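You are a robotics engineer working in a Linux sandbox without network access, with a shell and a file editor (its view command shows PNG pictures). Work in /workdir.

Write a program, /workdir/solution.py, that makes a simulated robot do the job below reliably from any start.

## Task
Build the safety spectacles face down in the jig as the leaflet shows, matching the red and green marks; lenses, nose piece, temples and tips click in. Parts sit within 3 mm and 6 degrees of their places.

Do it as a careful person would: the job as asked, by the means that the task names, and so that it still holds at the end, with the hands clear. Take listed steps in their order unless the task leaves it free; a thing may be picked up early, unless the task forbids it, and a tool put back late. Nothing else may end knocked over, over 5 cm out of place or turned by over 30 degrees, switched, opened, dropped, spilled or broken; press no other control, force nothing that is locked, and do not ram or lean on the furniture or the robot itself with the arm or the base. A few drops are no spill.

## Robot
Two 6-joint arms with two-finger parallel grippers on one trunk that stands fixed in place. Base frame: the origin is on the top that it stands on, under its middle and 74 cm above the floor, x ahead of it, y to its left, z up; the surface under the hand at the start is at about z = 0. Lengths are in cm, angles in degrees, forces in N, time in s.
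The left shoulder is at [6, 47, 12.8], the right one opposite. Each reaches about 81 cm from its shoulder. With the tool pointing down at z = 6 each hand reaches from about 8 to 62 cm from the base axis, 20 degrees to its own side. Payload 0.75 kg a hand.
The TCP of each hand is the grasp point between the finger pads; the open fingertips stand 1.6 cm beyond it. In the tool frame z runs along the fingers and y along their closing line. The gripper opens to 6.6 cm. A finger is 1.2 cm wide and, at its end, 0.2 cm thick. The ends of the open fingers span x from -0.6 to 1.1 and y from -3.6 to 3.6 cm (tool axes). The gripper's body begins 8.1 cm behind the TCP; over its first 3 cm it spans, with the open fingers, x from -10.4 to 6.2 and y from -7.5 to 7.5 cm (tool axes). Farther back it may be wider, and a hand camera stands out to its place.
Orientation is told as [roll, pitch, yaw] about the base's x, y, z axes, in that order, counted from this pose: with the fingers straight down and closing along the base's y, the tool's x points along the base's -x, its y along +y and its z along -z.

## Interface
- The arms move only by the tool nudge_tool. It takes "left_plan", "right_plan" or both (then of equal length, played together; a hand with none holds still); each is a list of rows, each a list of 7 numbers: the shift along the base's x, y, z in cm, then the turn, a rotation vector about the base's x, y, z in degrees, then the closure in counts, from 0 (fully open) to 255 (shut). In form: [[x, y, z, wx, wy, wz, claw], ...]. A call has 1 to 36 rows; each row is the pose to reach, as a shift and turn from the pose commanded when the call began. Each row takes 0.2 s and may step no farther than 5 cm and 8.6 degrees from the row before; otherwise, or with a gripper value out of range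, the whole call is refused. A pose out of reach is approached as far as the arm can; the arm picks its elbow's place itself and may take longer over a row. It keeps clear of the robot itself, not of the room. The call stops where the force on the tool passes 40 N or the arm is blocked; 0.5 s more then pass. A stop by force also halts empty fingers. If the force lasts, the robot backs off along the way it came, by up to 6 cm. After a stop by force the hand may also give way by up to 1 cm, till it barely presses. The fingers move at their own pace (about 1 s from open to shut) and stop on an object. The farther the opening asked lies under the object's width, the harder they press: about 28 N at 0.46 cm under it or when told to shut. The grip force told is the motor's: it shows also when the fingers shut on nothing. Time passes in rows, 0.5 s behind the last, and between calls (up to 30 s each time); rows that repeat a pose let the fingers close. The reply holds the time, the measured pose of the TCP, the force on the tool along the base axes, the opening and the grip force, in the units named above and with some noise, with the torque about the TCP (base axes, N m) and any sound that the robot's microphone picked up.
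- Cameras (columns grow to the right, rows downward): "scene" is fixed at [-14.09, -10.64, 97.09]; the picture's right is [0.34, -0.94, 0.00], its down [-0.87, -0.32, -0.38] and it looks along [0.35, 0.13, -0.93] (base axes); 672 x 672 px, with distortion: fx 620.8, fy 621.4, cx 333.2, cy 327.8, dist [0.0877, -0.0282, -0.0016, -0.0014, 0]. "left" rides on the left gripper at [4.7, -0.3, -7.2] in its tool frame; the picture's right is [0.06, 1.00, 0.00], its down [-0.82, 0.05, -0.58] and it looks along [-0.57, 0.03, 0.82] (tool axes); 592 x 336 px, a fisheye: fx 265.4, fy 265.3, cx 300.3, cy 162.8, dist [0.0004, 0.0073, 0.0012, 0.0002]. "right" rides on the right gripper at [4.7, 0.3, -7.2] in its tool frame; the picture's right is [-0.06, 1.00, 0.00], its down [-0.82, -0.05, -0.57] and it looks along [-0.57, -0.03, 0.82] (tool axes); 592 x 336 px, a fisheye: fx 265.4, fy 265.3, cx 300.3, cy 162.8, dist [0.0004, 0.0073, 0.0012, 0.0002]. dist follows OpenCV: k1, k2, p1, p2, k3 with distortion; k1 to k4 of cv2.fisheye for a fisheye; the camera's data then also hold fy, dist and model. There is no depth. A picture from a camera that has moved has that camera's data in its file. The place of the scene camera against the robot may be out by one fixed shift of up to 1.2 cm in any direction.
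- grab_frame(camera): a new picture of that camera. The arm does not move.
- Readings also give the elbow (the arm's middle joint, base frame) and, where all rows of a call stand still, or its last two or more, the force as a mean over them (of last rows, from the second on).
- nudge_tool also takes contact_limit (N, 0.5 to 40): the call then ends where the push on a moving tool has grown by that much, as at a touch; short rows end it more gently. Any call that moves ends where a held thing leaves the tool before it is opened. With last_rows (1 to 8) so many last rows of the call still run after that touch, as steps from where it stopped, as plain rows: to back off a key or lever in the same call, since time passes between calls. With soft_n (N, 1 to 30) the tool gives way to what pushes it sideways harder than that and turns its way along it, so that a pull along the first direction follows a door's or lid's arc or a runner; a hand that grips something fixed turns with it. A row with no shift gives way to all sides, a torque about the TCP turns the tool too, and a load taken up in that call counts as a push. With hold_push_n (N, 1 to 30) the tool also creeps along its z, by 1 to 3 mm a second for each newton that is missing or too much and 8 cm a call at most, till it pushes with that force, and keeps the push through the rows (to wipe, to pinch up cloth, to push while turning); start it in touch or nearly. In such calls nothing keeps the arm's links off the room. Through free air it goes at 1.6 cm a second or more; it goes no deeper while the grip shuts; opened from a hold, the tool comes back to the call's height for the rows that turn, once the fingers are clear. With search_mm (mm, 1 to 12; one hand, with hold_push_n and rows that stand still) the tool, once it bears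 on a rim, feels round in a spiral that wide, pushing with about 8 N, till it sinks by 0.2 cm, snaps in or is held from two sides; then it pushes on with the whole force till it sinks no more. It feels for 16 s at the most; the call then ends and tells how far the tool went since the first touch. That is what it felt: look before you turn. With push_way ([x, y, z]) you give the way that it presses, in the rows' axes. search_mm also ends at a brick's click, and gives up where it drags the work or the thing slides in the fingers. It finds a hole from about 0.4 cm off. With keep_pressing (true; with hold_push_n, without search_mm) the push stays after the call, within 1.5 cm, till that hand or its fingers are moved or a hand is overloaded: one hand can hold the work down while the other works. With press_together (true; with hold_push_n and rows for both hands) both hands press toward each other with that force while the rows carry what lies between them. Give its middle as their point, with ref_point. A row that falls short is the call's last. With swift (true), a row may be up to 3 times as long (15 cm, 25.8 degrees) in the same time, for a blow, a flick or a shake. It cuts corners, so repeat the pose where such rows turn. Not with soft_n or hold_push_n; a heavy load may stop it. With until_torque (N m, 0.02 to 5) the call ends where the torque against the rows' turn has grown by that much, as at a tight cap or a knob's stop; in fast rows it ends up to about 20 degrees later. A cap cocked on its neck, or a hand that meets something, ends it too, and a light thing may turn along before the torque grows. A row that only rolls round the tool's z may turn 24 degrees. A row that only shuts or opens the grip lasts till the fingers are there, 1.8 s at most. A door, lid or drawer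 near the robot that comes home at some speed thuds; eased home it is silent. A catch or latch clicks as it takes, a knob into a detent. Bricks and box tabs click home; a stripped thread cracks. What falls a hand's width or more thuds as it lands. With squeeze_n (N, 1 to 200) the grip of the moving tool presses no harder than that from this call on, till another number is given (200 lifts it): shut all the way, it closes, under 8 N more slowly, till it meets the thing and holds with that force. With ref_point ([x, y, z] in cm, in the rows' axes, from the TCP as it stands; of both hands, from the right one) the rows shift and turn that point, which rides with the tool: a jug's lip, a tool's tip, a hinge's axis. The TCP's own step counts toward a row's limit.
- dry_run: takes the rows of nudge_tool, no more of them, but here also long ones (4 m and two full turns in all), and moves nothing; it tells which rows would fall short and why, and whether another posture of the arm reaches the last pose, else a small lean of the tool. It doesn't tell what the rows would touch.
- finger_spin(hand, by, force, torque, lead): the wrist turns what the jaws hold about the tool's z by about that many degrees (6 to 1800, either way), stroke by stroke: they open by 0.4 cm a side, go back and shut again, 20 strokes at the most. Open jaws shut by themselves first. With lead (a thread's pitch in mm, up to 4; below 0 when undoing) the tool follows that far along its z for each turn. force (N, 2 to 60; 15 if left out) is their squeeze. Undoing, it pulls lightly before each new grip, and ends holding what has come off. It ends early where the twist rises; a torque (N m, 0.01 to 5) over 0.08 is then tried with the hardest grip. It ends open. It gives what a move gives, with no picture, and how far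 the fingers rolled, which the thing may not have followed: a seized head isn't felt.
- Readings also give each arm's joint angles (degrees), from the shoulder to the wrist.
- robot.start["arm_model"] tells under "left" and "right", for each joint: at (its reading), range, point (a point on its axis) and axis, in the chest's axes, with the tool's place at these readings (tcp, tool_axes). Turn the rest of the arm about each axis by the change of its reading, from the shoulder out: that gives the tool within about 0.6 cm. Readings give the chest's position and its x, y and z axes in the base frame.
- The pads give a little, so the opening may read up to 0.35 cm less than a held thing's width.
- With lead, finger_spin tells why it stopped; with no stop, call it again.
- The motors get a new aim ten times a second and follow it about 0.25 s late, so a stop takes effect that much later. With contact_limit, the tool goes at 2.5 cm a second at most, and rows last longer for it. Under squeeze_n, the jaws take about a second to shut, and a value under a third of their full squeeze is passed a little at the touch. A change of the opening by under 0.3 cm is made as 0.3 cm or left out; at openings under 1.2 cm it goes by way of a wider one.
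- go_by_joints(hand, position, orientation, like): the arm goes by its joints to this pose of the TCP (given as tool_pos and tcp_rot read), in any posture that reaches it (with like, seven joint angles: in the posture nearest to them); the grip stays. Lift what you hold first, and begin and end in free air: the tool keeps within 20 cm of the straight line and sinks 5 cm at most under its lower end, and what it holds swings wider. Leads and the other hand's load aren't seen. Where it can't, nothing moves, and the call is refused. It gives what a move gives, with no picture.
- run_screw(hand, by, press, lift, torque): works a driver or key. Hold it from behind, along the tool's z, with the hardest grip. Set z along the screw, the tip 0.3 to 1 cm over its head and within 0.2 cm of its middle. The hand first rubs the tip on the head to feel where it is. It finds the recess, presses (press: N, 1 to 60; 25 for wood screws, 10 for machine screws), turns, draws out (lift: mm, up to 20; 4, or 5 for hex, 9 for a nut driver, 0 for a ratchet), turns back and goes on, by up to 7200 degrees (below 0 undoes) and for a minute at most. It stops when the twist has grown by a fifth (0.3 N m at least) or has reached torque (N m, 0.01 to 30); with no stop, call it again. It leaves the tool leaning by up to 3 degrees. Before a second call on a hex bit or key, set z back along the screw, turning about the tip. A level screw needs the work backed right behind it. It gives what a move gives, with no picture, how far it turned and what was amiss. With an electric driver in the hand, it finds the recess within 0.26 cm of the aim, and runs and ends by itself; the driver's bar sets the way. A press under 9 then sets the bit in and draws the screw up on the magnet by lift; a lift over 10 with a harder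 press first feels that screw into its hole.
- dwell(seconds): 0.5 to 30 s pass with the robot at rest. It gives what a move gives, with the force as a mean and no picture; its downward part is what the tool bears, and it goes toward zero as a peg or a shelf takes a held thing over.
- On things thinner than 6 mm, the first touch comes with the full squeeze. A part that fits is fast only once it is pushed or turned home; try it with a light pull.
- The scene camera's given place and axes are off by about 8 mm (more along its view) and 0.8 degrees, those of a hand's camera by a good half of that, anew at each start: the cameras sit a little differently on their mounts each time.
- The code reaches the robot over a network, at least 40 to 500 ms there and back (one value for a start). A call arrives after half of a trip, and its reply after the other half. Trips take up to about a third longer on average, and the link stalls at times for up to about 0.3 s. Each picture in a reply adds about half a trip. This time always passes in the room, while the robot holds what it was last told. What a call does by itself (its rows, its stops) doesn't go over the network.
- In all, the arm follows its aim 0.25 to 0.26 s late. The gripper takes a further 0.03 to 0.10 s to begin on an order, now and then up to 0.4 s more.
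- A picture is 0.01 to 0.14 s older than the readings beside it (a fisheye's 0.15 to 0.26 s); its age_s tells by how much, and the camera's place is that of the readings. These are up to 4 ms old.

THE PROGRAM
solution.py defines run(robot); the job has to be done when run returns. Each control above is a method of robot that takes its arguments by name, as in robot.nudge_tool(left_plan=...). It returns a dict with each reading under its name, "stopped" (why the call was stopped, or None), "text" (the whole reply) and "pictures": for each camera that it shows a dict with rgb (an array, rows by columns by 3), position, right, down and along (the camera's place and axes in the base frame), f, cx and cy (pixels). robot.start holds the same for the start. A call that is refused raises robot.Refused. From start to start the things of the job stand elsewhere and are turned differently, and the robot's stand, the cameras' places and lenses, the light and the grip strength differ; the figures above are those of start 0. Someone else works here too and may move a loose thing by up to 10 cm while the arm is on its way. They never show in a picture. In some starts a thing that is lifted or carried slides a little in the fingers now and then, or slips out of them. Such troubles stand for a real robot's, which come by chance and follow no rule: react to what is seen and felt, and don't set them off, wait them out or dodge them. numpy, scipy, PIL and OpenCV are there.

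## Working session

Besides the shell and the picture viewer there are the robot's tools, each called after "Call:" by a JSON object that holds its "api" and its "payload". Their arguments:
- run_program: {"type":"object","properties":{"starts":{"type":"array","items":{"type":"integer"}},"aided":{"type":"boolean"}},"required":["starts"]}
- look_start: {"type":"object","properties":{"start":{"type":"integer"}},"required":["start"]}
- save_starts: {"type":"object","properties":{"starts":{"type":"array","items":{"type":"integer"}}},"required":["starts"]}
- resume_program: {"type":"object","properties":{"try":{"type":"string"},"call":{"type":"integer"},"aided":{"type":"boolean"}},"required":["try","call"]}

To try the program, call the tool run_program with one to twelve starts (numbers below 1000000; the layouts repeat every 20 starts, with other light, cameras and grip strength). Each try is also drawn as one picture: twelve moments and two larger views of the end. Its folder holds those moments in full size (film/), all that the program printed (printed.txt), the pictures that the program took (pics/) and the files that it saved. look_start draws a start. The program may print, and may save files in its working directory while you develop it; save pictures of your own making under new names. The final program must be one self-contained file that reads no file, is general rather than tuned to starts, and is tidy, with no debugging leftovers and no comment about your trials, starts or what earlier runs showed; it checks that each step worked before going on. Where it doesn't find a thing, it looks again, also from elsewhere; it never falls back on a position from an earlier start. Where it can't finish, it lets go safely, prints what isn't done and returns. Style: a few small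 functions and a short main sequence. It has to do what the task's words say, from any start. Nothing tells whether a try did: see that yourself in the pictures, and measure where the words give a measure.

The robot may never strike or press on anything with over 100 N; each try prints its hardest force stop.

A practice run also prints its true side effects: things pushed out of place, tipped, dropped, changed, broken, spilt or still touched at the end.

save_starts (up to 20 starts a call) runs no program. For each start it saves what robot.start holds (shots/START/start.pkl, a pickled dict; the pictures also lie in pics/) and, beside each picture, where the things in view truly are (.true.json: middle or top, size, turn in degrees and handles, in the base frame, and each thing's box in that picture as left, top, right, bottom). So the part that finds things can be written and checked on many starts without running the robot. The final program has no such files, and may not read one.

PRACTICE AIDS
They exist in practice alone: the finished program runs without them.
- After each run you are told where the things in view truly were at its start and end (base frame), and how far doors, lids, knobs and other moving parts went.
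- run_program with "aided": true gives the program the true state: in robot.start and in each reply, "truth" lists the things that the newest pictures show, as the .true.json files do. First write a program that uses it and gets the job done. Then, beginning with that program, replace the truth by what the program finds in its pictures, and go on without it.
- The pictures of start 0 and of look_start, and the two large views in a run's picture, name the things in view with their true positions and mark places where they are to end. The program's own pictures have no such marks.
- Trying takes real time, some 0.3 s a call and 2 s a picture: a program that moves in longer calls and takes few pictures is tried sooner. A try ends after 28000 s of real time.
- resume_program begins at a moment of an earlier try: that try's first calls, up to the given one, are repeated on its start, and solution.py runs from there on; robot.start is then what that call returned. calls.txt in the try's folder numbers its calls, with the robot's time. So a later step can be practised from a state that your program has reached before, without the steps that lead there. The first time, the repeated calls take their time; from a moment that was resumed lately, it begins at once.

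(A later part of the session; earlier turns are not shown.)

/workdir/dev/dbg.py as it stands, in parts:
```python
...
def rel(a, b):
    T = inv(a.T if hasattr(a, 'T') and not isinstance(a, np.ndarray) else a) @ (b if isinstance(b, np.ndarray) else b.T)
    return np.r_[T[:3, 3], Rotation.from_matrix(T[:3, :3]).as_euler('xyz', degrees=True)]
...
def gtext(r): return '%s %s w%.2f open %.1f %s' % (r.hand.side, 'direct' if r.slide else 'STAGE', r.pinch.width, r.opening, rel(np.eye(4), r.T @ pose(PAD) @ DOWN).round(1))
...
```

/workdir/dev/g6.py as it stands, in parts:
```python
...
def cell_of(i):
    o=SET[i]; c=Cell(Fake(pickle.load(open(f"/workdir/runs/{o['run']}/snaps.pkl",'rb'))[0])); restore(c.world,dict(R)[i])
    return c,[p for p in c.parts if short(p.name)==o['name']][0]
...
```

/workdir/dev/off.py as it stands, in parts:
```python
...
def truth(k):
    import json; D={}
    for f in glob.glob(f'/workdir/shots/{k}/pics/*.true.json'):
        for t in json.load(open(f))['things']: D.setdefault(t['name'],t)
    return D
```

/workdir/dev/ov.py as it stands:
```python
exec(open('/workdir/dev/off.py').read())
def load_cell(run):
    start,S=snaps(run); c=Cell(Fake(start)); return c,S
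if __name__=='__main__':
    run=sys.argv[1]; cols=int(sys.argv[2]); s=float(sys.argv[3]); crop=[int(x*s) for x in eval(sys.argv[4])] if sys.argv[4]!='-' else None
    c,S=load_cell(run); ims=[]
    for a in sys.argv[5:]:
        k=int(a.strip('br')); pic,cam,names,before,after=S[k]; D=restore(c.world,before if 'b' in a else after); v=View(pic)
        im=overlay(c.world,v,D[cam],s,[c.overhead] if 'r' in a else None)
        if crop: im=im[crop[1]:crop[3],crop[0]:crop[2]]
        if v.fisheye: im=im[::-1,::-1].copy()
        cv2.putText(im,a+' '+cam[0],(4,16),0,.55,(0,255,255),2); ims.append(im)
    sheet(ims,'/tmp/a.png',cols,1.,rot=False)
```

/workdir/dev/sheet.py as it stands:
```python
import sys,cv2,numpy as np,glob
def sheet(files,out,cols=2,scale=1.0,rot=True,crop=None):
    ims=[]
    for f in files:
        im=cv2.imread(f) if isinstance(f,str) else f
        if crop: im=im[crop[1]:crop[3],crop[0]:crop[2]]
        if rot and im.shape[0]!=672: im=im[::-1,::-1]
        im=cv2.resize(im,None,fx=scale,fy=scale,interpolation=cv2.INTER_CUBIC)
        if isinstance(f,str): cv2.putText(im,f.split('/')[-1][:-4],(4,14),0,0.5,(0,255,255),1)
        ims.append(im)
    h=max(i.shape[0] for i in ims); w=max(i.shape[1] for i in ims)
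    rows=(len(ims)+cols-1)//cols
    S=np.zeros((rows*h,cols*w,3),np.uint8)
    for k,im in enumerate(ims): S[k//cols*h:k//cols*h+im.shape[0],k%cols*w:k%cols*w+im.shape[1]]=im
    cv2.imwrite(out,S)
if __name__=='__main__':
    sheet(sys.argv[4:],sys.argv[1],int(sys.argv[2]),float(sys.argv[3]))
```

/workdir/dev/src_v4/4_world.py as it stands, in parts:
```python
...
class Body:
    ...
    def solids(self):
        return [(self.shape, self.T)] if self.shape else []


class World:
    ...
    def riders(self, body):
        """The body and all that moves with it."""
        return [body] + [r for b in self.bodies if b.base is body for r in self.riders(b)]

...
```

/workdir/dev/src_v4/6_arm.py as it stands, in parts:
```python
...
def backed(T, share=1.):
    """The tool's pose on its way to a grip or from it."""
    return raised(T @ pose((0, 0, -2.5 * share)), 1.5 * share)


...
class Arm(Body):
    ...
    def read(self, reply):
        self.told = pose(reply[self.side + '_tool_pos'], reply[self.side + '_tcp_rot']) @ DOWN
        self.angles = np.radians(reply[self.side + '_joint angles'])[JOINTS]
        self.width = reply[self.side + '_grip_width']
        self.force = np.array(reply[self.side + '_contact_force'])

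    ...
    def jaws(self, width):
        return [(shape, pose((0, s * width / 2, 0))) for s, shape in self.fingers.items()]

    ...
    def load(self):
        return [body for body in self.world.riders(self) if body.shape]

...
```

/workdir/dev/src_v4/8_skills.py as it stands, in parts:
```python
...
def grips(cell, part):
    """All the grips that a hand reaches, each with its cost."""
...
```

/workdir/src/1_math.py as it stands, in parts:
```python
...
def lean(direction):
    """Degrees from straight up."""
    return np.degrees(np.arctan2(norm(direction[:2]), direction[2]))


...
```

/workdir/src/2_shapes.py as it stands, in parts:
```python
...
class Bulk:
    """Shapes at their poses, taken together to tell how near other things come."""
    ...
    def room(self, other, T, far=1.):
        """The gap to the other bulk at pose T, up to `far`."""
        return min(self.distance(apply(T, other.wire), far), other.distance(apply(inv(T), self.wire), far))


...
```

```bash
cd /workdir; cat dev/dbg.py; cat dev/x3.py; cat dev/mk.sh; cat dev/sum.sh; cat dev/seg.sh; cat dev/g5.py; cat dev/g6.py; cat dev/ed.py; ls runs | tail -5
```

```text
import pickle as _pk, time as _tm, traceback as _tb
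np.set_printoptions(precision=2, suppress=True, linewidth=200)
SNAPS = []; CALLS = []; VERBOSE = True; LOG = []; MARKS = {}; TRUTH = {}; CELL = [None]; NOW = [0, 0.]; STATE = None; ONLY = None
SEEN = []; HIST = []
def true_of(p):
    key = p.name.split()[-1]; est = apply(p.T, (p.model.wire.min(0) + p.model.wire.max(0)) / 2)
    c = [t for t in SEEN if key in t['name'] and (key not in ('lens', 'temple') or t['name'].startswith(p.colour))]
    if not c: return None
    t = min(c, key=lambda t: norm(np.array(t['centre']) - est)); return est - t['centre'], t
def terr(p):
    a = true_of(p)
    if a is None: return '(unseen)'
    b = true_of(p.home) if isinstance(p.home, Part) else None
    return '(err %s tilt %s yaw %s z %s)' % (a[0] - (b[0] if b else 0), a[1].get('tilt'), a[1]['yaw'], a[1]['centre'][2])
def log(*a): LOG.append('%4d %5.0f ' % tuple(NOW) + ' '.join(map(str, a)))
def short(n): return ''.join(x[:3] for x in n.split() if x not in ('side', 'ear'))
def world_state(w): return dict(cov=w.cov.copy(), bodies={b.name: (None if b.T is None else b.T.copy(), getattr(b, 'base', None) and b.base.name, getattr(b, 'angles', None), getattr(b, 'width', None), b.match, b.shape is not None) for b in w.bodies})
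def rel(a, b):
    T = inv(a.T if hasattr(a, 'T') and not isinstance(a, np.ndarray) else a) @ (b if isinstance(b, np.ndarray) else b.T)
    return np.r_[T[:3, 3], Rotation.from_matrix(T[:3, :3]).as_euler('xyz', degrees=True)]
_vinit = View.__init__
def vinit(s, p): _vinit(s, p); s.pic = p
View.__init__ = vinit
def snapping(f):
    def g(w, view, camera, bodies, *a):
        if getattr(w, 'inner', 0): return f(w, view, camera, bodies, *a)
        before = world_state(w); t = _tm.process_time(); w.inner = 1
        try: f(w, view, camera, bodies, *a)
        finally: w.inner = 0
        pic = dict(view.pic); pic['rgb'] = cv2.imencode('.jpg', np.asarray(pic['rgb'], np.uint8), [1, 97, cv2.IMWRITE_JPEG_SAMPLING_FACTOR, cv2.IMWRITE_JPEG_SAMPLING_FACTOR_444])[1]
        SNAPS.append((pic, camera.name, [b.name for b in bodies], before, world_state(w)))
        watch = [d[0] for d in (a[0] if a else [])]
        moved = ''.join(' |%s moved %s' % (short(b.name), rel(inv(before['bodies'][camera.name][0]) @ before['bodies'][b.name][0], inv(camera.T) @ b.T)) for b in dict.fromkeys(watch))
        log('   look', len(SNAPS) - 1, camera.name[:1], '%.1fs' % (_tm.process_time() - t), ' '.join('%s:%.2f' % (short(b.name), b.match) for b in bodies if b.match is not None and (b.match < .6 or b.name in ('bench', 'frame') or b in watch or len(bodies) < 3)), moved)
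    return g
World.fit = snapping(World.fit); World.observe = snapping(World.observe)
class Counted:
    def __init__(s, robot, start=None): s.robot, s.Refused = robot, robot.Refused; s.start = start or robot.start
    def __getattr__(s, k):
        def call(**kw):
            r = getattr(s.robot, k)(**kw); NOW[0] += 1; NOW[1] = r.get('time_s', NOW[1])
            CALLS.append((NOW[0], k, kw, {a: b for a, b in r.items() if a not in ('pictures', 'text', 'truth')}, {n: [p[x] for x in ('position', 'right', 'down', 'along')] for n, p in (r.get('pictures') or {}).items()}))
            for t in r.get('truth') or []: TRUTH[t['name']] = t
            if r.get('truth'): SEEN[:] = r['truth']; HIST.append((NOW[0], r['truth']))
            if r.get('heard') or r.get('stopped'): log('   !!', r.get('heard'), r.get('stopped'))
            if 'search_mm' in kw: log('   search', [l for l in r['text'].split('\n') if not l.startswith(('left', 'right', 'chest', 'time', 'truth'))][:3])
            return r
        return call
def mark(c, name):
    extra = {b.name: {k: v for k, v in vars(b).items() if isinstance(v, (np.ndarray, int, float, str, bool, np.floating, np.integer, np.bool_)) and k != 'slot'} for b in c.world.bodies}
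    MARKS[name] = (NOW[0], world_state(c.world), extra); log('MARK', name)
def restore(w, st):
    D = {b.name: b for b in w.bodies}; w.cov = st['cov'].copy()
    for n, (T, base, ang, width, match, known) in st['bodies'].items():
        b = D[n]; b.T = None if T is None else T.copy(); b.base = D.get(base); b.match = match
        if hasattr(b, 'model'): b.shape = b.model if known else None
        if n == 'leaflet': b.shape = (b.shape or leaflet_shape()) if known else None; b.tracked = False
        if ang is not None: b.angles = ang
        if width is not None: b.width = width
    return D
def state_of(a):
    out = []
    for x in a:
        if isinstance(x, Part): out += [short(x.name), rel(x.seat(), x), terr(x)]
        elif isinstance(x, Hand): out += [x.side[0], 'w%.2f' % x.width] + ([rel(x.load()[0].seat(), x.load()[0])] if x.load() and not any(isinstance(y, Part) for y in a) else [])
    return out
def gtext(r): return '%s %s w%.2f open %.1f %s' % (r.hand.side, 'direct' if r.slide else 'STAGE', r.pinch.width, r.opening, rel(np.eye(4), r.T @ pose(PAD) @ DOWN).round(1))
def traced(f, entry=False):
    def g(*a, **k):
        t = _tm.process_time()
        try: r = f(*a, **k)
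        except Trouble as e: log(' ', f.__name__, 'TROUBLE', e); raise
        show = (r.hand.side, 'direct' if r.slide else 'STAGE', 'w', r.pinch.width, 'open %.1f' % r.opening, rel(np.eye(4), r.T @ pose(PAD) @ DOWN), '%.1fs' % (_tm.process_time() - t)) if isinstance(r, Grip) else [(rel(np.eye(4), x[0]), '%.2f' % x[1]) for x in r[:1]] if f.__name__ == 'recognise' else (r,) if isinstance(r, (bool, np.bool_)) else ()
        log(' ', f.__name__, *show, *state_of(a), *([np.array(a[-1])] if f.__name__ in ('examine',) else []), *(['inhand', rel(a[1].T @ a[1].grip.T, a[1].grip.hand), 'grip', gtext(a[1].grip)] if f.__name__ == 'take' else []))
        return r
    return g
for _n in 'take hover lay thread plug press set_down recognise leave recover'.split():
    if _n in globals(): globals()[_n] = traced(globals()[_n])
Cell.examine = traced(Cell.examine)
_face = Cell.face
def face(c, hand, target, *a):
    r = _face(c, hand, target, *a); s = hand.camera.T[:3, 3] - target
    log('  face', hand.side[0], r, 'far %.0f az %.0f el %.0f' % (norm(s), np.degrees(np.arctan2(s[1], s[0])), 90 - lean(s))); return r
Cell.face = face
TRACE = []
_sink = Hand.sink
def sink(s, body, goal, *a, **k):
    n = NOW[0]; _sink(s, body, goal, *a, **k); TRACE.append((n, NOW[0], goal, body.T.copy(), a, k))
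    log('    sink', NOW[0] - n, 'off', body.T[:3, 3] - goal[:3, 3], 'F', s.force.round(0), 'lead', s.lead)
Hand.sink = sink
_go = Hand.go
def go(s, goal, within=.4, *a, **k):
    n = NOW[0]; r = _go(s, goal, within, *a, **k)
    if np.min(within) < .15 or not r: log('   go', r, NOW[0] - n, rel(goal @ pose(PAD), s.T @ pose(PAD)), s.force.round(0))
    return r
Hand.go = go
DROP = {}; FAILS = {}; GIVE_UP = [99]
_play = Hand.play
def play(s, rows, **k):
    load = s.load(); name = load and short(load[0].name)
    if name and name in DROP and load[0].grip.slide and s.claw == 255 and np.any(rows):
        plan = DROP[name]
        if plan < 1 and len(rows) > 8 or plan >= 1 and (load[0].near_seat(1, load[0].kind.mouth + plan, 20)):
            del DROP[name]
            if plan < 1: _play(s, rows[:int(len(rows) * plan) + 1], **k)
            log('DROP', name, load[0].T[:3, 3] - CELL[0].bench.T[:3, 3])
            s.claw = int(np.clip(255 * (1 - (s.width + 1.2) / FULL_WIDTH), 0, 255)); _play(s, [np.zeros(6)] * 6); raise Trouble('dropped on purpose')
    return _play(s, rows, **k)
Hand.play = play
_done = Part.done
Part.done = lambda p: _done(p) or any(FAILS.get(q, 0) >= GIVE_UP[0] for q in (p, *p.supports()))
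_mount = mount
def mount(c, part):
    CELL[0] = c; name = short(part.name)
    if ONLY and name not in ONLY: raise SystemExit
    mark(c, name + str(sum(k.startswith(name) for k in MARKS)))
    try: _mount(c, part)
    except Trouble as e: log('TROUBLE', part.name, e); FAILS[part] = FAILS.get(part, 0) + 1 + 2 * ('nowhere' in str(e)); raise
    finally: log('END', short(part.name), _done(part), rel(part.seat(), part), terr(part), 'frame', rel(c.frame.seat(), c.frame), terr(c.frame))
_recover = recover
def recover(c, part):
    _recover(c, part)
    if FAILS.get(part, 0) >= GIVE_UP[0] and part.base in c.hands: set_down(c, part)
_settle = Cell.settle
def settle(c):
    if not STATE: return _settle(c)
    n, st, extra = RESUME[1]; D = restore(c.world, st); NOW[0] = n
    for name, b in D.items(): vars(b).update(extra[name])
Cell.settle = settle
_run = run
def run(robot):
    global RESUME
    if STATE:
        import base64, zlib
        RESUME = _pk.loads(zlib.decompress(base64.b64decode(STATE)))
    robot = Counted(robot, STATE and RESUME[0])
    if 'plan_drops' in globals(): plan_drops(robot.start)
    try: _run(robot)
    except SystemExit: pass
    except Exception: log(_tb.format_exc()); raise
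    finally:
        if CELL[0]:
            for p in CELL[0].parts: log('FINAL', short(p.name), _done(p), rel(p.seat(), p))
        open('log.txt', 'w').write('\n'.join(LOG) + '\n')
        _pk.dump((dict(robot.start), SNAPS), open('snaps.pkl', 'wb')); _pk.dump(CALLS, open('calls.pkl', 'wb')); _pk.dump(MARKS, open('marks.pkl', 'wb')); _pk.dump(TRACE, open('trace.pkl', 'wb')); _pk.dump(HIST, open('truth.pkl', 'wb'))

def plan_drops(start):
    r = np.random.default_rng(int(abs(start['left_tool_pos'][0] * 1e4 + start['right_tool_pos'][1] * 777)))
    names = ['fra', 'redlen', 'grelen', 'nospie', 'redtem', 'gretem', 'redshi', 'greshi', 'redtip', 'gretip']
    p = np.array([.4, .6, .6, .8, 1, 1, 1.2, 1.2, 1.2, 1.2])
    for n in r.choice(names, 3, replace=False, p=p / p.sum()): DROP[str(n)] = r.uniform(.05, .99) if r.uniform() < .55 else r.uniform(1, 2.6)
    GIVE_UP[0] = 5; log('PLAN', DROP)
cd /workdir; cat src/*.py dev/dbg.py "$@" > solution.py; python -c "import ast;ast.parse(open('solution.py').read())"
for d in $(ls -d /workdir/runs/$1_* | sort -t t -k3 -n); do echo "$(basename $d): $(awk '$3=="hover"{h++} $3=="search"{s++} $3=="press"{p++} $3=="DROP"{d="D"} /left the tool/&&$3=="!!"{d="S"} $3=="END"{printf "%s%s%s%s%s%s@%s ", $4, ($5=="True"?"+":"-"), (h>1?h:""), (s?"s"s:""), (p>1?"p"p:""), d, $2; h=s=p=0; d=""}' $d/log.txt)"; done
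# seg.sh RUN FROM TO : log between two marks, without plain far looks
awk -v a="$2" -v b="$3" '$3=="MARK"&&$4==a{p=1} $3=="MARK"&&$4==b{p=0} p' /workdir/runs/$1/log.txt | grep -v -E "${4:-far 2[789]|far 3}" | cut -c1-${5:-200}
# stores the worlds after the finder's good results
exec(open('/workdir/dev/f5.py').read().split("if __name__=='__main__':\n    if sys")[0])
def job2(i):
    r,ss,T,part,c=one(i)
    return (i,world_state(c.world)) if r['verdict']=='ok' else None
if __name__=='__main__':
    from multiprocessing import Pool
    ids=[int(l.split()[0]) for l in open('/tmp/f5.txt') if ' ok ' in l and '031_' in l and ('len' not in l or 'tilt 0+' not in l)]
    R=[r for r in Pool(2).map(job2,ids,chunksize=4) if r]
    pickle.dump(R,open('/workdir/dev/found.pkl','wb')); print(len(R))
exec(open('/workdir/dev/off.py').read())
import time
SET=pickle.load(open('/workdir/dev/fset.pkl','rb')); R=pickle.load(open('/workdir/dev/found.pkl','rb'))
def cell_of(i):
    o=SET[i]; c=Cell(Fake(pickle.load(open(f"/workdir/runs/{o['run']}/snaps.pkl",'rb'))[0])); restore(c.world,dict(R)[i])
    return c,[p for p in c.parts if short(p.name)==o['name']][0]
def job(i):
    c,p=cell_of(i); t=time.time(); g=choose_grip(c,p)
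    return '%3d %s %s %s %s %.1fs'%(i,SET[i]['run'][-2:],SET[i]['name'],rel(c.bench.T,p).round(0),gtext(g)+' %.0f'%g.cost if g.hand else 'NONE',time.time()-t)
if __name__=='__main__':
    from multiprocessing import Pool
    seen=set(); ids=[]
    for i,_ in R:
        key=(SET[i]['run'],SET[i]['name'],tuple(SET[i]['truth']['centre']))
        if key not in seen and 'len' not in SET[i]['name']: ids.append(i); seen.add(key)
    for l in Pool(2).map(job,ids): print(' '.join(l.split()))
S,V,W,F,A,C,K=('/workdir/src/'+n for n in ('2_shapes.py','3_view.py','4_world.py','5_find.py','6_arm.py','7_cell.py','8_skills.py'))
def sub(f,a,b):
    s=open(f).read(); assert s.count(a)==1,(f,a,s.count(a)); open(f,'w').write(s.replace(a,b))
def between(f,a,b,new):
    s=open(f).read(); i=s.index(a); j=s.index(b,i); open(f,'w').write(s[:i]+new+s[j:])
031_start28
031_start32
031_start35
031_start39
031_start40
```

```bash
cd /workdir; export OMP_NUM_THREADS=1 OPENBLAS_NUM_THREADS=1; cat dev/off.py | head -50; sed -n 1,80p dev/f5.py; ls shots | head -30; python - <<'E'
import json,glob
for s in range(20):
    f=f'/workdir/shots/{s}/pics/000_scene.true.json'
    try: t=json.load(open(f))
    except Exception as e: print(s,e); continue
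    t=t if isinstance(t,list) else t.get('things',t)
    j=[x for x in t if 'jig' in x['name']][0]
    for x in t:
        if 'nose' in x['name']: print(s,[round(a-b,1) for a,b in zip(x['centre'],[*j['centre'][:2],0])],{k:v for k,v in x.items() if k in('yaw','tilt','size')})
E
```

```text
import glob,sys,pickle,os
sys.path.insert(0,'/workdir/dev')
for f in sorted(glob.glob('/workdir/src/*.py')): exec(compile(open(f).read(),f,'exec'))
exec(open('/workdir/dev/dbg.py').read())
from sheet import sheet
class Fake:
    def __init__(s,start): s.start=start
def overlay(w,view,camera,s=2,bodies=None):
    im=cv2.resize(np.ascontiguousarray(np.asarray(view.pic['rgb'])[...,::-1]),None,fx=s,fy=s,interpolation=cv2.INTER_CUBIC)
    for b in bodies or w.bodies:
        g=b.solids() and w.sight(view,camera,b)
        if not g: continue
        miss,clear=view.locate(g[1],g[2],g[3],2)
        for p,m,c in zip(g[1],miss,clear): cv2.circle(im,tuple(np.round(((p+.5)*s-.5)*16).astype(int).tolist()),13,(255,0,255) if c>0 and abs(m)<1 else (0,255,255),-1,cv2.LINE_AA,4)
    return im
def snaps(run):
    start,S=pickle.load(open(f'/workdir/runs/{run}/snaps.pkl','rb'))
    for s in S: s[0]['rgb']=cv2.imdecode(s[0]['rgb'],1)
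    return start,S
def shot(k): return pickle.load(open(f'/workdir/shots/{k}/start.pkl','rb'))
def truth(k):
    import json; D={}
    for f in glob.glob(f'/workdir/shots/{k}/pics/*.true.json'):
        for t in json.load(open(f))['things']: D.setdefault(t['name'],t)
    return D
# offline test of the finder on recorded views: f5.py [kinds|indices] 
exec(open('/workdir/dev/ov.py').read().split("if __name__")[0])
import time
SET=pickle.load(open('/workdir/dev/fset.pkl','rb')); cache={}
class Frozen: pass
def one(i):
    o=SET[i]
    if o['run'] not in cache: cache.clear(); cache[o['run']]=load_cell(o['run'])
    c,S=cache[o['run']]; part=[p for p in c.parts if short(p.name)==o['name']][0]; ss=[]; place=o['place']; c.world.random=np.random.default_rng(i+SEED)
    for k in o['looks']:
        pic,cam,names,before,after=S[k]; D=restore(c.world,after); part.shape=None
        ss.append(Sighting(c.world,View(pic),D[cam],part))
        if len(ss)==1:
            near=ss[0].places(place,6+part.radius)
            if near: place=near[0]
    res={}
    def rec(*a): res['r']=_rec(*a); return res['r']
    global recognise; recognise=rec
    TR.clear(); t=time.time(); ok=c.make_out(part,ss,place); t=time.time()-t
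    res['r']=(res['r'] or [(np.eye(4),0)]); T=part.T if ok else res['r'][0][0]; tr=o['truth']; mid=apply(T,(part.model.wire.min(0)+part.model.wire.max(0))/2)
    err=mid-tr['centre'] if tr else np.full(3,99.); dt=lean(T[:3,2])-(tr['tilt'] if tr else 0)
    yaw=np.degrees(np.arctan2(T[1,0],T[0,0]))-90; dy=(yaw-(tr['yaw'] if tr else 0)+180)%360-180
    if part.kind is TEMPLE: dy=0
    there=tr and norm(np.array(tr['centre'][:2])-place[:2])<part.radius+2
    good=norm(err)<1.3 and abs(dt)<10 and (abs(dy)<20 or 45<tr['tilt']<145) and not(part.kind is TIP and tr['tilt']==92 and abs(dy)<165)
    verdict='ok' if ok and good else 'WRONG' if ok else 'MISS' if there else 'none'
    return dict(i=i,verdict=verdict,text='%3d %s %s %s old %d near %d share %.2f match %.2f err %s tilt %s%+.0f dyaw %.0f %.1fs'%(i,o['run'],o['name'],verdict,o['old'],bool(near),res['r'][0][1],max(TR,default=0),err.round(1),tr and tr['tilt'],dt,dy,t)),ss,T,part,c
TR=[]; _tr=Cell.trial
def tr_(*a): r=_tr(*a); TR.append(r[0]); return r
Cell.trial=tr_
_rec=recognise; SEED=int(os.environ.get('SEED',0))
def job(i): return one(i)[0]
def pictures(ids):
    ims=[]
    for i in ids:
        r,ss,T,part,c=one(i); print(r['text'])
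        for s in ss[-2:]:
            px=s.view.project(apply(inv(s.eye)@T,part.model.wire)); m=np.clip(px.mean(0),(75,75),s.view.size-75).astype(int)
            im=cv2.resize(np.ascontiguousarray(s.view.pic['rgb'][...,::-1]),None,fx=2,fy=2,interpolation=cv2.INTER_CUBIC)
            ev=cv2.cvtColor(cv2.resize(np.uint8((s.maps[...,0].clip(-1.3,1)+1.3)*110),None,fx=2,fy=2,interpolation=cv2.INTER_NEAREST),8)
            for p in px: cv2.circle(ev,(int(p[0]*2+1),int(p[1]*2+1)),1,(0,0,255),-1)
            for x in (im,ev): ims.append(x[2*m[1]-150:2*m[1]+150,2*m[0]-150:2*m[0]+150][::-1,::-1].copy())
            cv2.putText(ims[-2],str(i),(4,16),0,.55,(0,255,255),2)
    sheet(ims,'/tmp/a.png',8 if len(ids)>4 else 4,.75 if len(ids)>4 else 1.,rot=False)
if __name__=='__main__':
    if sys.argv[1].isdigit(): pictures(list(map(int,sys.argv[1:])))
    else:
        from multiprocessing import Pool; import collections
        ids=[i for i,o in enumerate(SET) if sys.argv[1]=='all' or o['name'][-3:] in sys.argv[1:]]
        R=Pool(2).map(job,ids,chunksize=4)
        open('/tmp/f5.txt','w').write('\n'.join(r['text'] for r in R))
        for r in R:
            if r['verdict'] in('WRONG','MISS'): print(r['text'])
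        print(sorted(collections.Counter((SET[r['i']]['name'][-3:],r['verdict']) for r in R).items()))
0
1
10
11
12
13
14
15
16
17
18
19
2
3
4
5
6
7
8
9Traceback (most recent call last):
  File "<stdin>", line 7, in <module>
IndexError: list index out of range
```

```bash
cd /workdir; export OMP_NUM_THREADS=1 OPENBLAS_NUM_THREADS=1; python - <<'E'
exec(open('/workdir/dev/off.py').read())
for s in range(20):
    D=truth(s); j=[x for n,x in D.items() if 'jig' in n]
    for n,x in D.items():
        if 'nose' in n: print(s,x['centre'],{k:v for k,v in x.items() if k in('yaw','tilt','size')}, j and j[0]['centre'])
print(list(D))
E
python dev/f5.py 168 90
```

```text
0 [30.6, -38.3, 0.8] {'size': [2.7, 3.0, 2.0], 'yaw': 94.0, 'tilt': 14} []
1 [24.8, -0.4, 1.1] {'size': [2.7, 3.0, 2.0], 'yaw': 101.0, 'tilt': 6} []
2 [42.7, -44.0, 0.8] {'size': [2.7, 3.0, 2.0], 'yaw': -57.0, 'tilt': 14} []
3 [34.0, -34.7, 1.0] {'size': [2.7, 3.0, 2.0], 'yaw': 94.0, 'tilt': 38} []
4 [31.3, -27.3, 0.8] {'size': [2.7, 3.0, 2.0], 'yaw': 49.0, 'tilt': 14} []
5 [15.4, -4.2, 1.2] {'size': [2.7, 3.0, 2.0], 'yaw': -42.0, 'tilt': 34} []
6 [14.0, -19.9, 1.1] {'size': [2.7, 3.0, 2.0], 'yaw': 115.0, 'tilt': 90} []
7 [36.7, 1.9, 1.0] {'size': [2.7, 3.0, 2.0], 'yaw': -170.0, 'tilt': 38} []
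8 [38.2, -14.6, 0.8] {'size': [2.7, 3.0, 2.0], 'yaw': 92.0, 'tilt': 14} []
9 [38.3, -12.9, 0.8] {'size': [2.7, 3.0, 2.0], 'yaw': -113.0, 'tilt': 14} []
10 [40.7, -29.8, 0.8] {'size': [2.7, 3.0, 2.0], 'yaw': -165.0, 'tilt': 14} []
11 [31.2, -37.0, 0.8] {'size': [2.7, 3.0, 2.0], 'yaw': -32.0, 'tilt': 14} []
12 [8.6, 4.8, 0.8] {'size': [2.7, 3.0, 2.0], 'yaw': -158.0, 'tilt': 14} []
14 [8.5, -13.7, 0.8] {'size': [2.7, 3.0, 2.0], 'yaw': -8.0, 'tilt': 14} []
15 [15.7, 7.7, 0.8] {'size': [2.7, 3.0, 2.0], 'yaw': -101.0, 'tilt': 14} []
16 [37.2, -1.2, 0.8] {'size': [2.7, 3.0, 2.0], 'yaw': 80.0, 'tilt': 14} []
17 [21.6, 0.8, 0.8] {'size': [2.7, 3.0, 2.0], 'yaw': 146.0, 'tilt': 14} []
18 [38.1, -27.1, 0.8] {'size': [2.7, 3.0, 2.0], 'yaw': -112.0, 'tilt': 14} []
19 [15.1, -9.1, 0.8] {'size': [2.7, 3.0, 2.0], 'yaw': -17.0, 'tilt': 14} []
['frame front', 'side shield', 'red-dot lens', 'red-band temple', 'ear tip', 'green-dot lens', 'green-band temple', 'nose piece', 'leaflet', 'steel test ball']
168 031_start27 nospie ok old 0 near 1 share 0.80 match 0.89 err [-0.1 -0.  -0. ] tilt 38-0 dyaw -6 1.2s
 90 031_start23 nospie ok old 0 near 1 share 0.77 match 0.72 err [-0.1 -0.3 -0.1] tilt 90-3 dyaw -91 1.1s
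```

View /tmp/a.png

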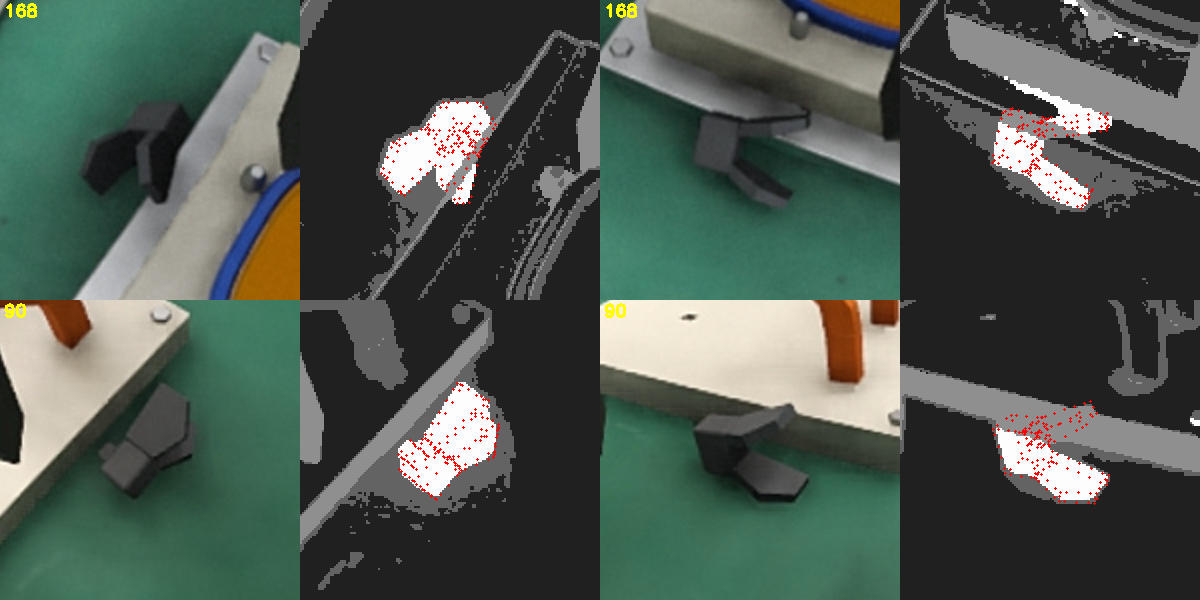

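```bash
cd /workdir; export OMP_NUM_THREADS=1 OPENBLAS_NUM_THREADS=1; sh dev/sum.sh 031; grep -n "nospie" runs/031_start27/log.txt | cut -c1-220 | head -30
cat > dev/g7.py <<'E'
exec(open('/workdir/dev/g6.py').read().split("def job")[0])
def why(c,p):
    others={b.name:Bulk(b.solids()) for b in c.world.bodies if b.solids() and b not in c.world.riders(p) and b not in c.hands}
    own=Bulk([(p.shape,np.eye(4))]); rows=[]
    for g in grips(c,p):
        if g.slide: continue
        T=p.T@g.T; J=Bulk(g.hand.jaws(g.opening)); 
        a=min((min(o.room(g.hand.housing,X,1)-.8 for X in (T,backed(T))),n) for n,o in others.items())
        b=min((min(o.room(J,X,.5)-.03 for X in (T,backed(T))),n) for n,o in others.items())
        o=min(own.room(Bulk(g.hand.jaws(g.pinch.width+.3)),g.T,.5)-.03,.5)
        rows.append((min(a[0],b[0],o),gtext(g),'slant %.0f housing %.2f %s jaws %.2f %s own %.2f'%(lean(-T[:3,2]),*a,*b,o),g.pinch))
    seen={}
    for r in sorted(rows,key=lambda r:-r[0]):
        k=r[3]; seen[k]=seen.get(k,0)+1
        if seen[k]<3: print('%.2f'%r[0],r[1],r[2])
if __name__=='__main__':
  for i in map(int,sys.argv[1:]):
    c,p=cell_of(i); print(i,p.name,rel(c.bench.T,p), 'leaflet',rel(c.bench.T,c.leaflet)); why(c,p)
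E
python dev/g7.py 168 90 81 116 175
```

```text
031_start21: fra+@90 redlen-D@151 redlen-@257 redlen-@365 grelen-@490 grelen-@613 nospie-D@792 nospie+@894 gretem+s1@990 redtem+@1115 greshi+@1222 redshi+2@1364 redtip-D@1432 redtip-3@1615 redtip-S@1622 redtip-8@2065 redtip-8@2418 fra-@2479 fra-@2694 fra-@2884 
031_start22: fra+@104 redlen+@280 grelen-S@336 grelen-@504 grelen-@665 nospie+s1@787 gretem+@889 redtem+@988 greshi+@1125 redshi-@1148 redshi-D@1238 redshi-@1305 redshi-@1353 redshi-@1417 redtip-D@1508 redtip+2@1678 gretip-D@1752 gretip-@1834 gretip-@1854 gretip-@1935 gretip-@2004 gretip-@2038 
031_start23: fra+@109 redlen+5@401 grelen+@560 nospie-@675 nospie-@747 nospie-@762 nospie-@904 nospie+@1026 gretem+s1@1148 redtem+s1@1279 greshi-D@1341 greshi+@1451 redshi+@1586 redtip-D@1650 redtip-@1768 redtip+2@1931 gretip-D@1988 gretip+@2153 
031_start24: fra+@89 redlen+@286 grelen-8@552 grelen+@653 nospie-@754 nospie+s1@882 gretem-D@934 gretem-@1210 gretem-@1467 redtem+@1551 redshi+@1657 redtip-D@1710 fra+@1737 redtip-@1785 redtip-@1801 redtip-@1847 redtip-@1868 
031_start25: fra+@88 redlen+2@261 grelen+@387 nospie+s1@533 gretem+s1@627 redtem+@725 greshi-D@780 greshi-S@865 greshi-@1240 greshi-@2039 redshi+@2135 redtip-D@2234 redtip-@2308 redtip-@2362 redtip-@2439 redtip+4@2614 gretip-D@2691 gretip-@2745 gretip-@2856 gretip+2@2998 
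031_start26: fra+@114 redlen+@296 grelen-D@358 grelen-@533 grelen-@704 nospie-@825 nospie-@916 nospie+@1033 gretem-D@1105 gretem+s1@1193 redtem+s1@1332 greshi+@1462 redshi+2@1640 redtip+@1805 gretip-D@1902 gretip+@2084 
031_start27: fra+@85 redlen+@250 grelen+@386 nospie-@595 nospie-@848 gretem+@937 redtem+s1@1049 greshi+@1165 redshi-D@1213 redshi-@1292 redshi-@1299 redshi-@1511 redshi-@1511 redtip+3@1683 gretip-D@1726 gretip-@1813 gretip+3@1975 
031_start28: fra+@131 redlen+@316 grelen+@478 nospie+@636 gretem+s1@742 redtem-D@809 redtem-@1099 redtem-@1371 greshi-D@1419 greshi+@1597 gretip-D@1646 gretip-@1694 gretip-@1713 gretip-@1818 gretip+@1971 
031_start32: fra-D@49 fra+@161 redlen+@320 grelen+@475 nospie+s1@717 gretem+@844 redtem-D@892 redtem-@1100 redtem-@1306 greshi+@1438 gretip+@1556 
031_start35: fra+2@119 redlen+@262 grelen+@389 nospie+s1@526 gretem+s1@631 redtem-D@680 redtem-@889 redtem-@1081 greshi+@1193 gretip+@1297 
031_start39: fra+@107 redlen-S@177 redlen-@246 redlen+@349 grelen+@516 nospie+s1@658 gretem-D@707 gretem-@803 gretem-@863 gretem-@926 gretem-@1001 redtem+s1@1082 redshi+@1207 redtip-D@1273 redtip-@1393 redtip-@1455 redtip-@1504 redtip-@1610 redtip-@1615 redtip+5@1871 
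031_start40: fra+@104 redlen+2@308 grelen+2@486 nospie+s1@634 gretem+@754 redtem-D@812 redtem-@871 redtem-@906 redtem-@982 redtem-@1060 greshi+@1188 gretip+@1327 
1:   0     0 PLAN {'redshi': 0.7099864773040595, 'gretip': 0.22542991172739474, 'nospie': 0.06896291836350006}
103: 236   386 MARK nospie0
109: 247   422   recognise [  36.58    1.05    0.79 -127.3   -37.1   -84.51] 0.66 nospie [ -3.85 -30.08  -2.22   0.01  -0.13   0.03] (err [ -9.66 -24.88   0.84] tilt 38 yaw -170.0 z 1.0)
110: 247   422    look 50 l 0.1s nospie:0.38 
111: 247   422   examine False nospie [   4.79   -6.03   -2.29 -127.15  -37.11  -84.56] (err [ 0.19 -0.22 -0.41] tilt 38 yaw -170.0 z 1.0) [36.92  1.89  0.5 ]
130: 278   529   recognise [  37.24    0.69    0.58   69.33  -38.12 -102.89] 0.67 nospie [   4.79   -6.03   -2.29 -127.15  -37.11  -84.55] (err [ 0.21 -0.21 -0.41] tilt 38 yaw -170.0 z 1.0)
131: 278   529    look 60 l 0.1s nospie:0.12 
132: 278   529   examine False nospie [   5.39   -6.39   -2.49   69.44  -38.1  -103.06] (err [ 0.35 -0.3  -0.31] tilt 38 yaw -170.0 z 1.0) [37.09  1.72  0.5 ]
139: 287   559   recognise [ 37.2    0.87   0.59  37.42 -34.23 -85.57] 0.69 nospie [   5.39   -6.38   -2.49   69.45  -38.1  -103.02] (err [ 0.35 -0.3  -0.32] tilt 38 yaw -170.0 z 1.0)
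140: 287   559    look 64 l 0.1s nospie:0.24 
141: 287   559   examine False nospie [  5.39  -6.18  -2.49  37.39 -33.68 -85.87] (err [ 0.22 -0.05 -0.1 ] tilt 38 yaw -170.0 z 1.0) [36.38  1.57  0.58]
151: 298   595 END nospie False [  5.39  -6.18  -2.49  37.38 -33.68 -85.86] (err [ 0.22 -0.05 -0.1 ] tilt 38 yaw -170.0 z 1.0) frame [-0.08  0.06  0.04  0.01  0.14 -0.08] (err [ 0.03 -0.03 -0.06] tilt 0 yaw -90.0 z 3.6)
152: 298   595   recover nospie [  5.39  -6.18  -2.49  37.38 -33.68 -85.86] (err [ 0.22 -0.05 -0.1 ] tilt 38 yaw -170.0 z 1.0)
153: 298   595 MARK nospie1
159: 308   629   recognise [ 37.29   0.7    0.58  58.23 -32.38 -93.83] 0.69 nospie [  5.39  -6.18  -2.49  37.39 -33.68 -85.87] (err [ 0.22 -0.05 -0.1 ] tilt 38 yaw -170.0 z 1.0)
160: 308   629    look 72 l 0.1s nospie:0.36 
161: 308   629   examine False nospie [  5.42  -6.37  -2.47  58.36 -32.38 -93.87] (err [ 0.28 -0.25 -0.16] tilt 38 yaw -170.0 z 1.0) [37.    1.89  0.49]
168: 317   658   recognise [ 37.21   0.82   0.41  36.41 -35.92 -83.89] 0.69 nospie [  5.42  -6.37  -2.47  58.36 -32.38 -93.86] (err [ 0.28 -0.25 -0.16] tilt 38 yaw -170.0 z 1.0)
169: 317   658    look 76 l 0.1s nospie:0.21 
170: 317   658   examine False nospie [  5.35  -6.24  -2.65  36.62 -35.75 -84.06] (err [ 0.16 -0.13 -0.29] tilt 38 yaw -170.0 z 1.0) [36.36  1.63  0.59]
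179: 334   719   recognise [  37.27    0.75    0.26   65.54  -29.77 -101.36] 0.68 nospie [  5.35  -6.24  -2.65  36.62 -35.75 -84.06] (err [ 0.16 -0.13 -0.29] tilt 38 yaw -170.0 z 1.0)
180: 334   719    look 81 l 0.1s nospie:0.14 
181: 334   719   examine False nospie [   5.4    -6.33   -2.79   65.78  -29.77 -101.4 ] (err [ 0.35 -0.19 -0.47] tilt 38 yaw -170.0 z 1.0) [37.1   1.7   0.51]
201: 370   848 END nospie False [   5.4    -6.32   -2.79   65.79  -29.78 -101.39] (err [ 0.35 -0.18 -0.47] tilt 38 yaw -170.0 z 1.0) frame [-0.08  0.06  0.05  0.02  0.15 -0.1 ] (err [ 0.04 -0.04 -0.07] tilt 0 yaw -90.0 z
202: 370   848   recover nospie [   5.4    -6.32   -2.79   65.79  -29.78 -101.39] (err [ 0.35 -0.18 -0.47] tilt 38 yaw -170.0 z 1.0)
480:1087  1998 FINAL nospie False [   5.35   -6.2    -2.77   65.92  -29.77 -101.4 ]
168 nose piece [  5.51  -6.02   0.58 -37.47   6.77 -86.06] leaflet [12.69 -8.11 -0.09 -0.09 -0.69 14.46]
-0.41 left STAGE w1.72 open 2.4 [  0.2   0.1   0.3 -45.1   3.5 176.5] slant 8 housing 0.20 bench jaws -0.41 bench own 0.07
-0.41 right STAGE w1.72 open 2.4 [  0.2   0.1   0.3 -45.1   3.5 176.5] slant 8 housing 0.20 bench jaws -0.41 bench own 0.07
-1.03 right STAGE w1.42 open 2.1 [   0.2   -0.2    0.2  -90.     0.  -165. ] slant 56 housing -1.01 bench jaws -1.03 bench own 0.10
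-1.07 right STAGE w1.42 open 2.1 [   0.1    0.1    0.2  -90.     0.  -180. ] slant 53 housing -0.99 bench jaws -1.07 frame own 0.10
-2.75 right STAGE w1.52 open 2.2 [  0.3   0.    0.7   0.  -30.  180. ] slant 51 housing -2.75 leaflet jaws -1.11 leaflet own 0.11
-2.75 right STAGE w1.52 open 2.9 [ 0.1  0.   0.3  0.  25.   0. ] slant 48 housing -2.75 leaflet jaws -1.46 leaflet own 0.10
90 nose piece [  2.86 -36.35   0.93 -87.02  12.37 177.33] leaflet [ 17.72  -8.09   0.01   0.04  -1.83 -11.48]
-0.08 right STAGE w1.72 open 2.4 [  0.2   0.1   0.3 -46.   10.5 169.3] slant 41 housing 0.20 bench jaws -0.08 bench own 0.08
-0.08 right STAGE w1.72 open 2.4 [  0.2   0.1   0.3  46.  -10.5 -10.7] slant 41 housing 0.20 bench jaws -0.08 bench own 0.08
-0.09 right STAGE w1.42 open 2.1 [   0.2   -0.2    0.2  -90.     0.  -160. ] slant 33 housing 0.20 bench jaws -0.09 bench own 0.10
-0.09 right STAGE w1.42 open 2.1 [ 0.2 -0.2  0.2 90.  -0.  15. ] slant 28 housing 0.20 bench jaws -0.09 bench own 0.10
-1.05 right STAGE w1.72 open 3.1 [  0.4  -0.    0.4 129.3  23.9 -26.3] slant 49 housing -1.05 green temple jaws -0.72 bench own 0.07
-1.05 right STAGE w1.72 open 2.4 [  0.4  -0.    0.4 129.3  23.9 -26.3] slant 49 housing -1.05 green temple jaws -0.83 red side ear tip own 0.07
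81 green side ear tip [   4.48   -5.73    3.32   72.13  -17.5  -113.66] leaflet [11.64 -9.61  0.21  0.24 -0.81 11.31]
-0.20 right STAGE w1.01 open 1.7 [  0.    0.2   1.2   0.  -80.  -90. ] slant 19 housing -0.20 green temple jaws 0.47 bench own 0.11
-0.26 right STAGE w1.01 open 1.7 [  0.    0.2   1.3  -0.  -75.  -90. ] slant 18 housing -0.26 green temple jaws 0.44 bench own 0.11
116 red side ear tip [  10.09  -32.28    0.45   92.57    7.2  -164.2 ] leaflet [ 16.2  -10.49  -0.51   0.48  -1.1  -17.95]
-1.48 right STAGE w1.01 open 1.7 [  0.    0.1   1.  180.  -30.   90. ] slant 58 housing -0.20 bench jaws -1.48 leaflet own 0.11
-1.52 right STAGE w1.01 open 1.7 [  0.    0.1   1.  180.  -35.   90. ] slant 53 housing 0.04 leaflet jaws -1.52 leaflet own 0.10
175 red side shield [ -3.95 -13.8    0.29  29.62  -3.63   5.86] leaflet [12.69 -8.11 -0.09 -0.09 -0.69 14.46]
-0.03 right STAGE w4.02 open 5.4 [-1.4 -0.1  0.5  0.  10.  90. ] slant 20 housing 0.20 bench jaws -0.03 bench own 0.11
-0.04 right STAGE w4.02 open 5.4 [-1.4 -0.   0.5  0.   5.  90. ] slant 25 housing 0.20 bench jaws -0.04 bench own 0.11
-0.24 right STAGE w0.78 open 1.5 [ 0.1  0.   1.4  0.  25.  -0. ] slant 35 housing 0.20 bench jaws -0.24 bench own 0.11
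-0.26 right STAGE w0.78 open 1.5 [ 0.1  0.   1.4  0.  20.  -0. ] slant 33 housing 0.20 bench jaws -0.26 bench own 0.11/workdir/dev/g7.py:11: UserWarning: Gimbal lock detected. Setting third angle to zero since it is not possible to uniquely determine all angles.
  rows.append((min(a[0],b[0],o),gtext(g),'slant %.0f housing %.2f %s jaws %.2f %s own %.2f'%(lean(-T[:3,2]),*a,*b,o),g.pinch))
```

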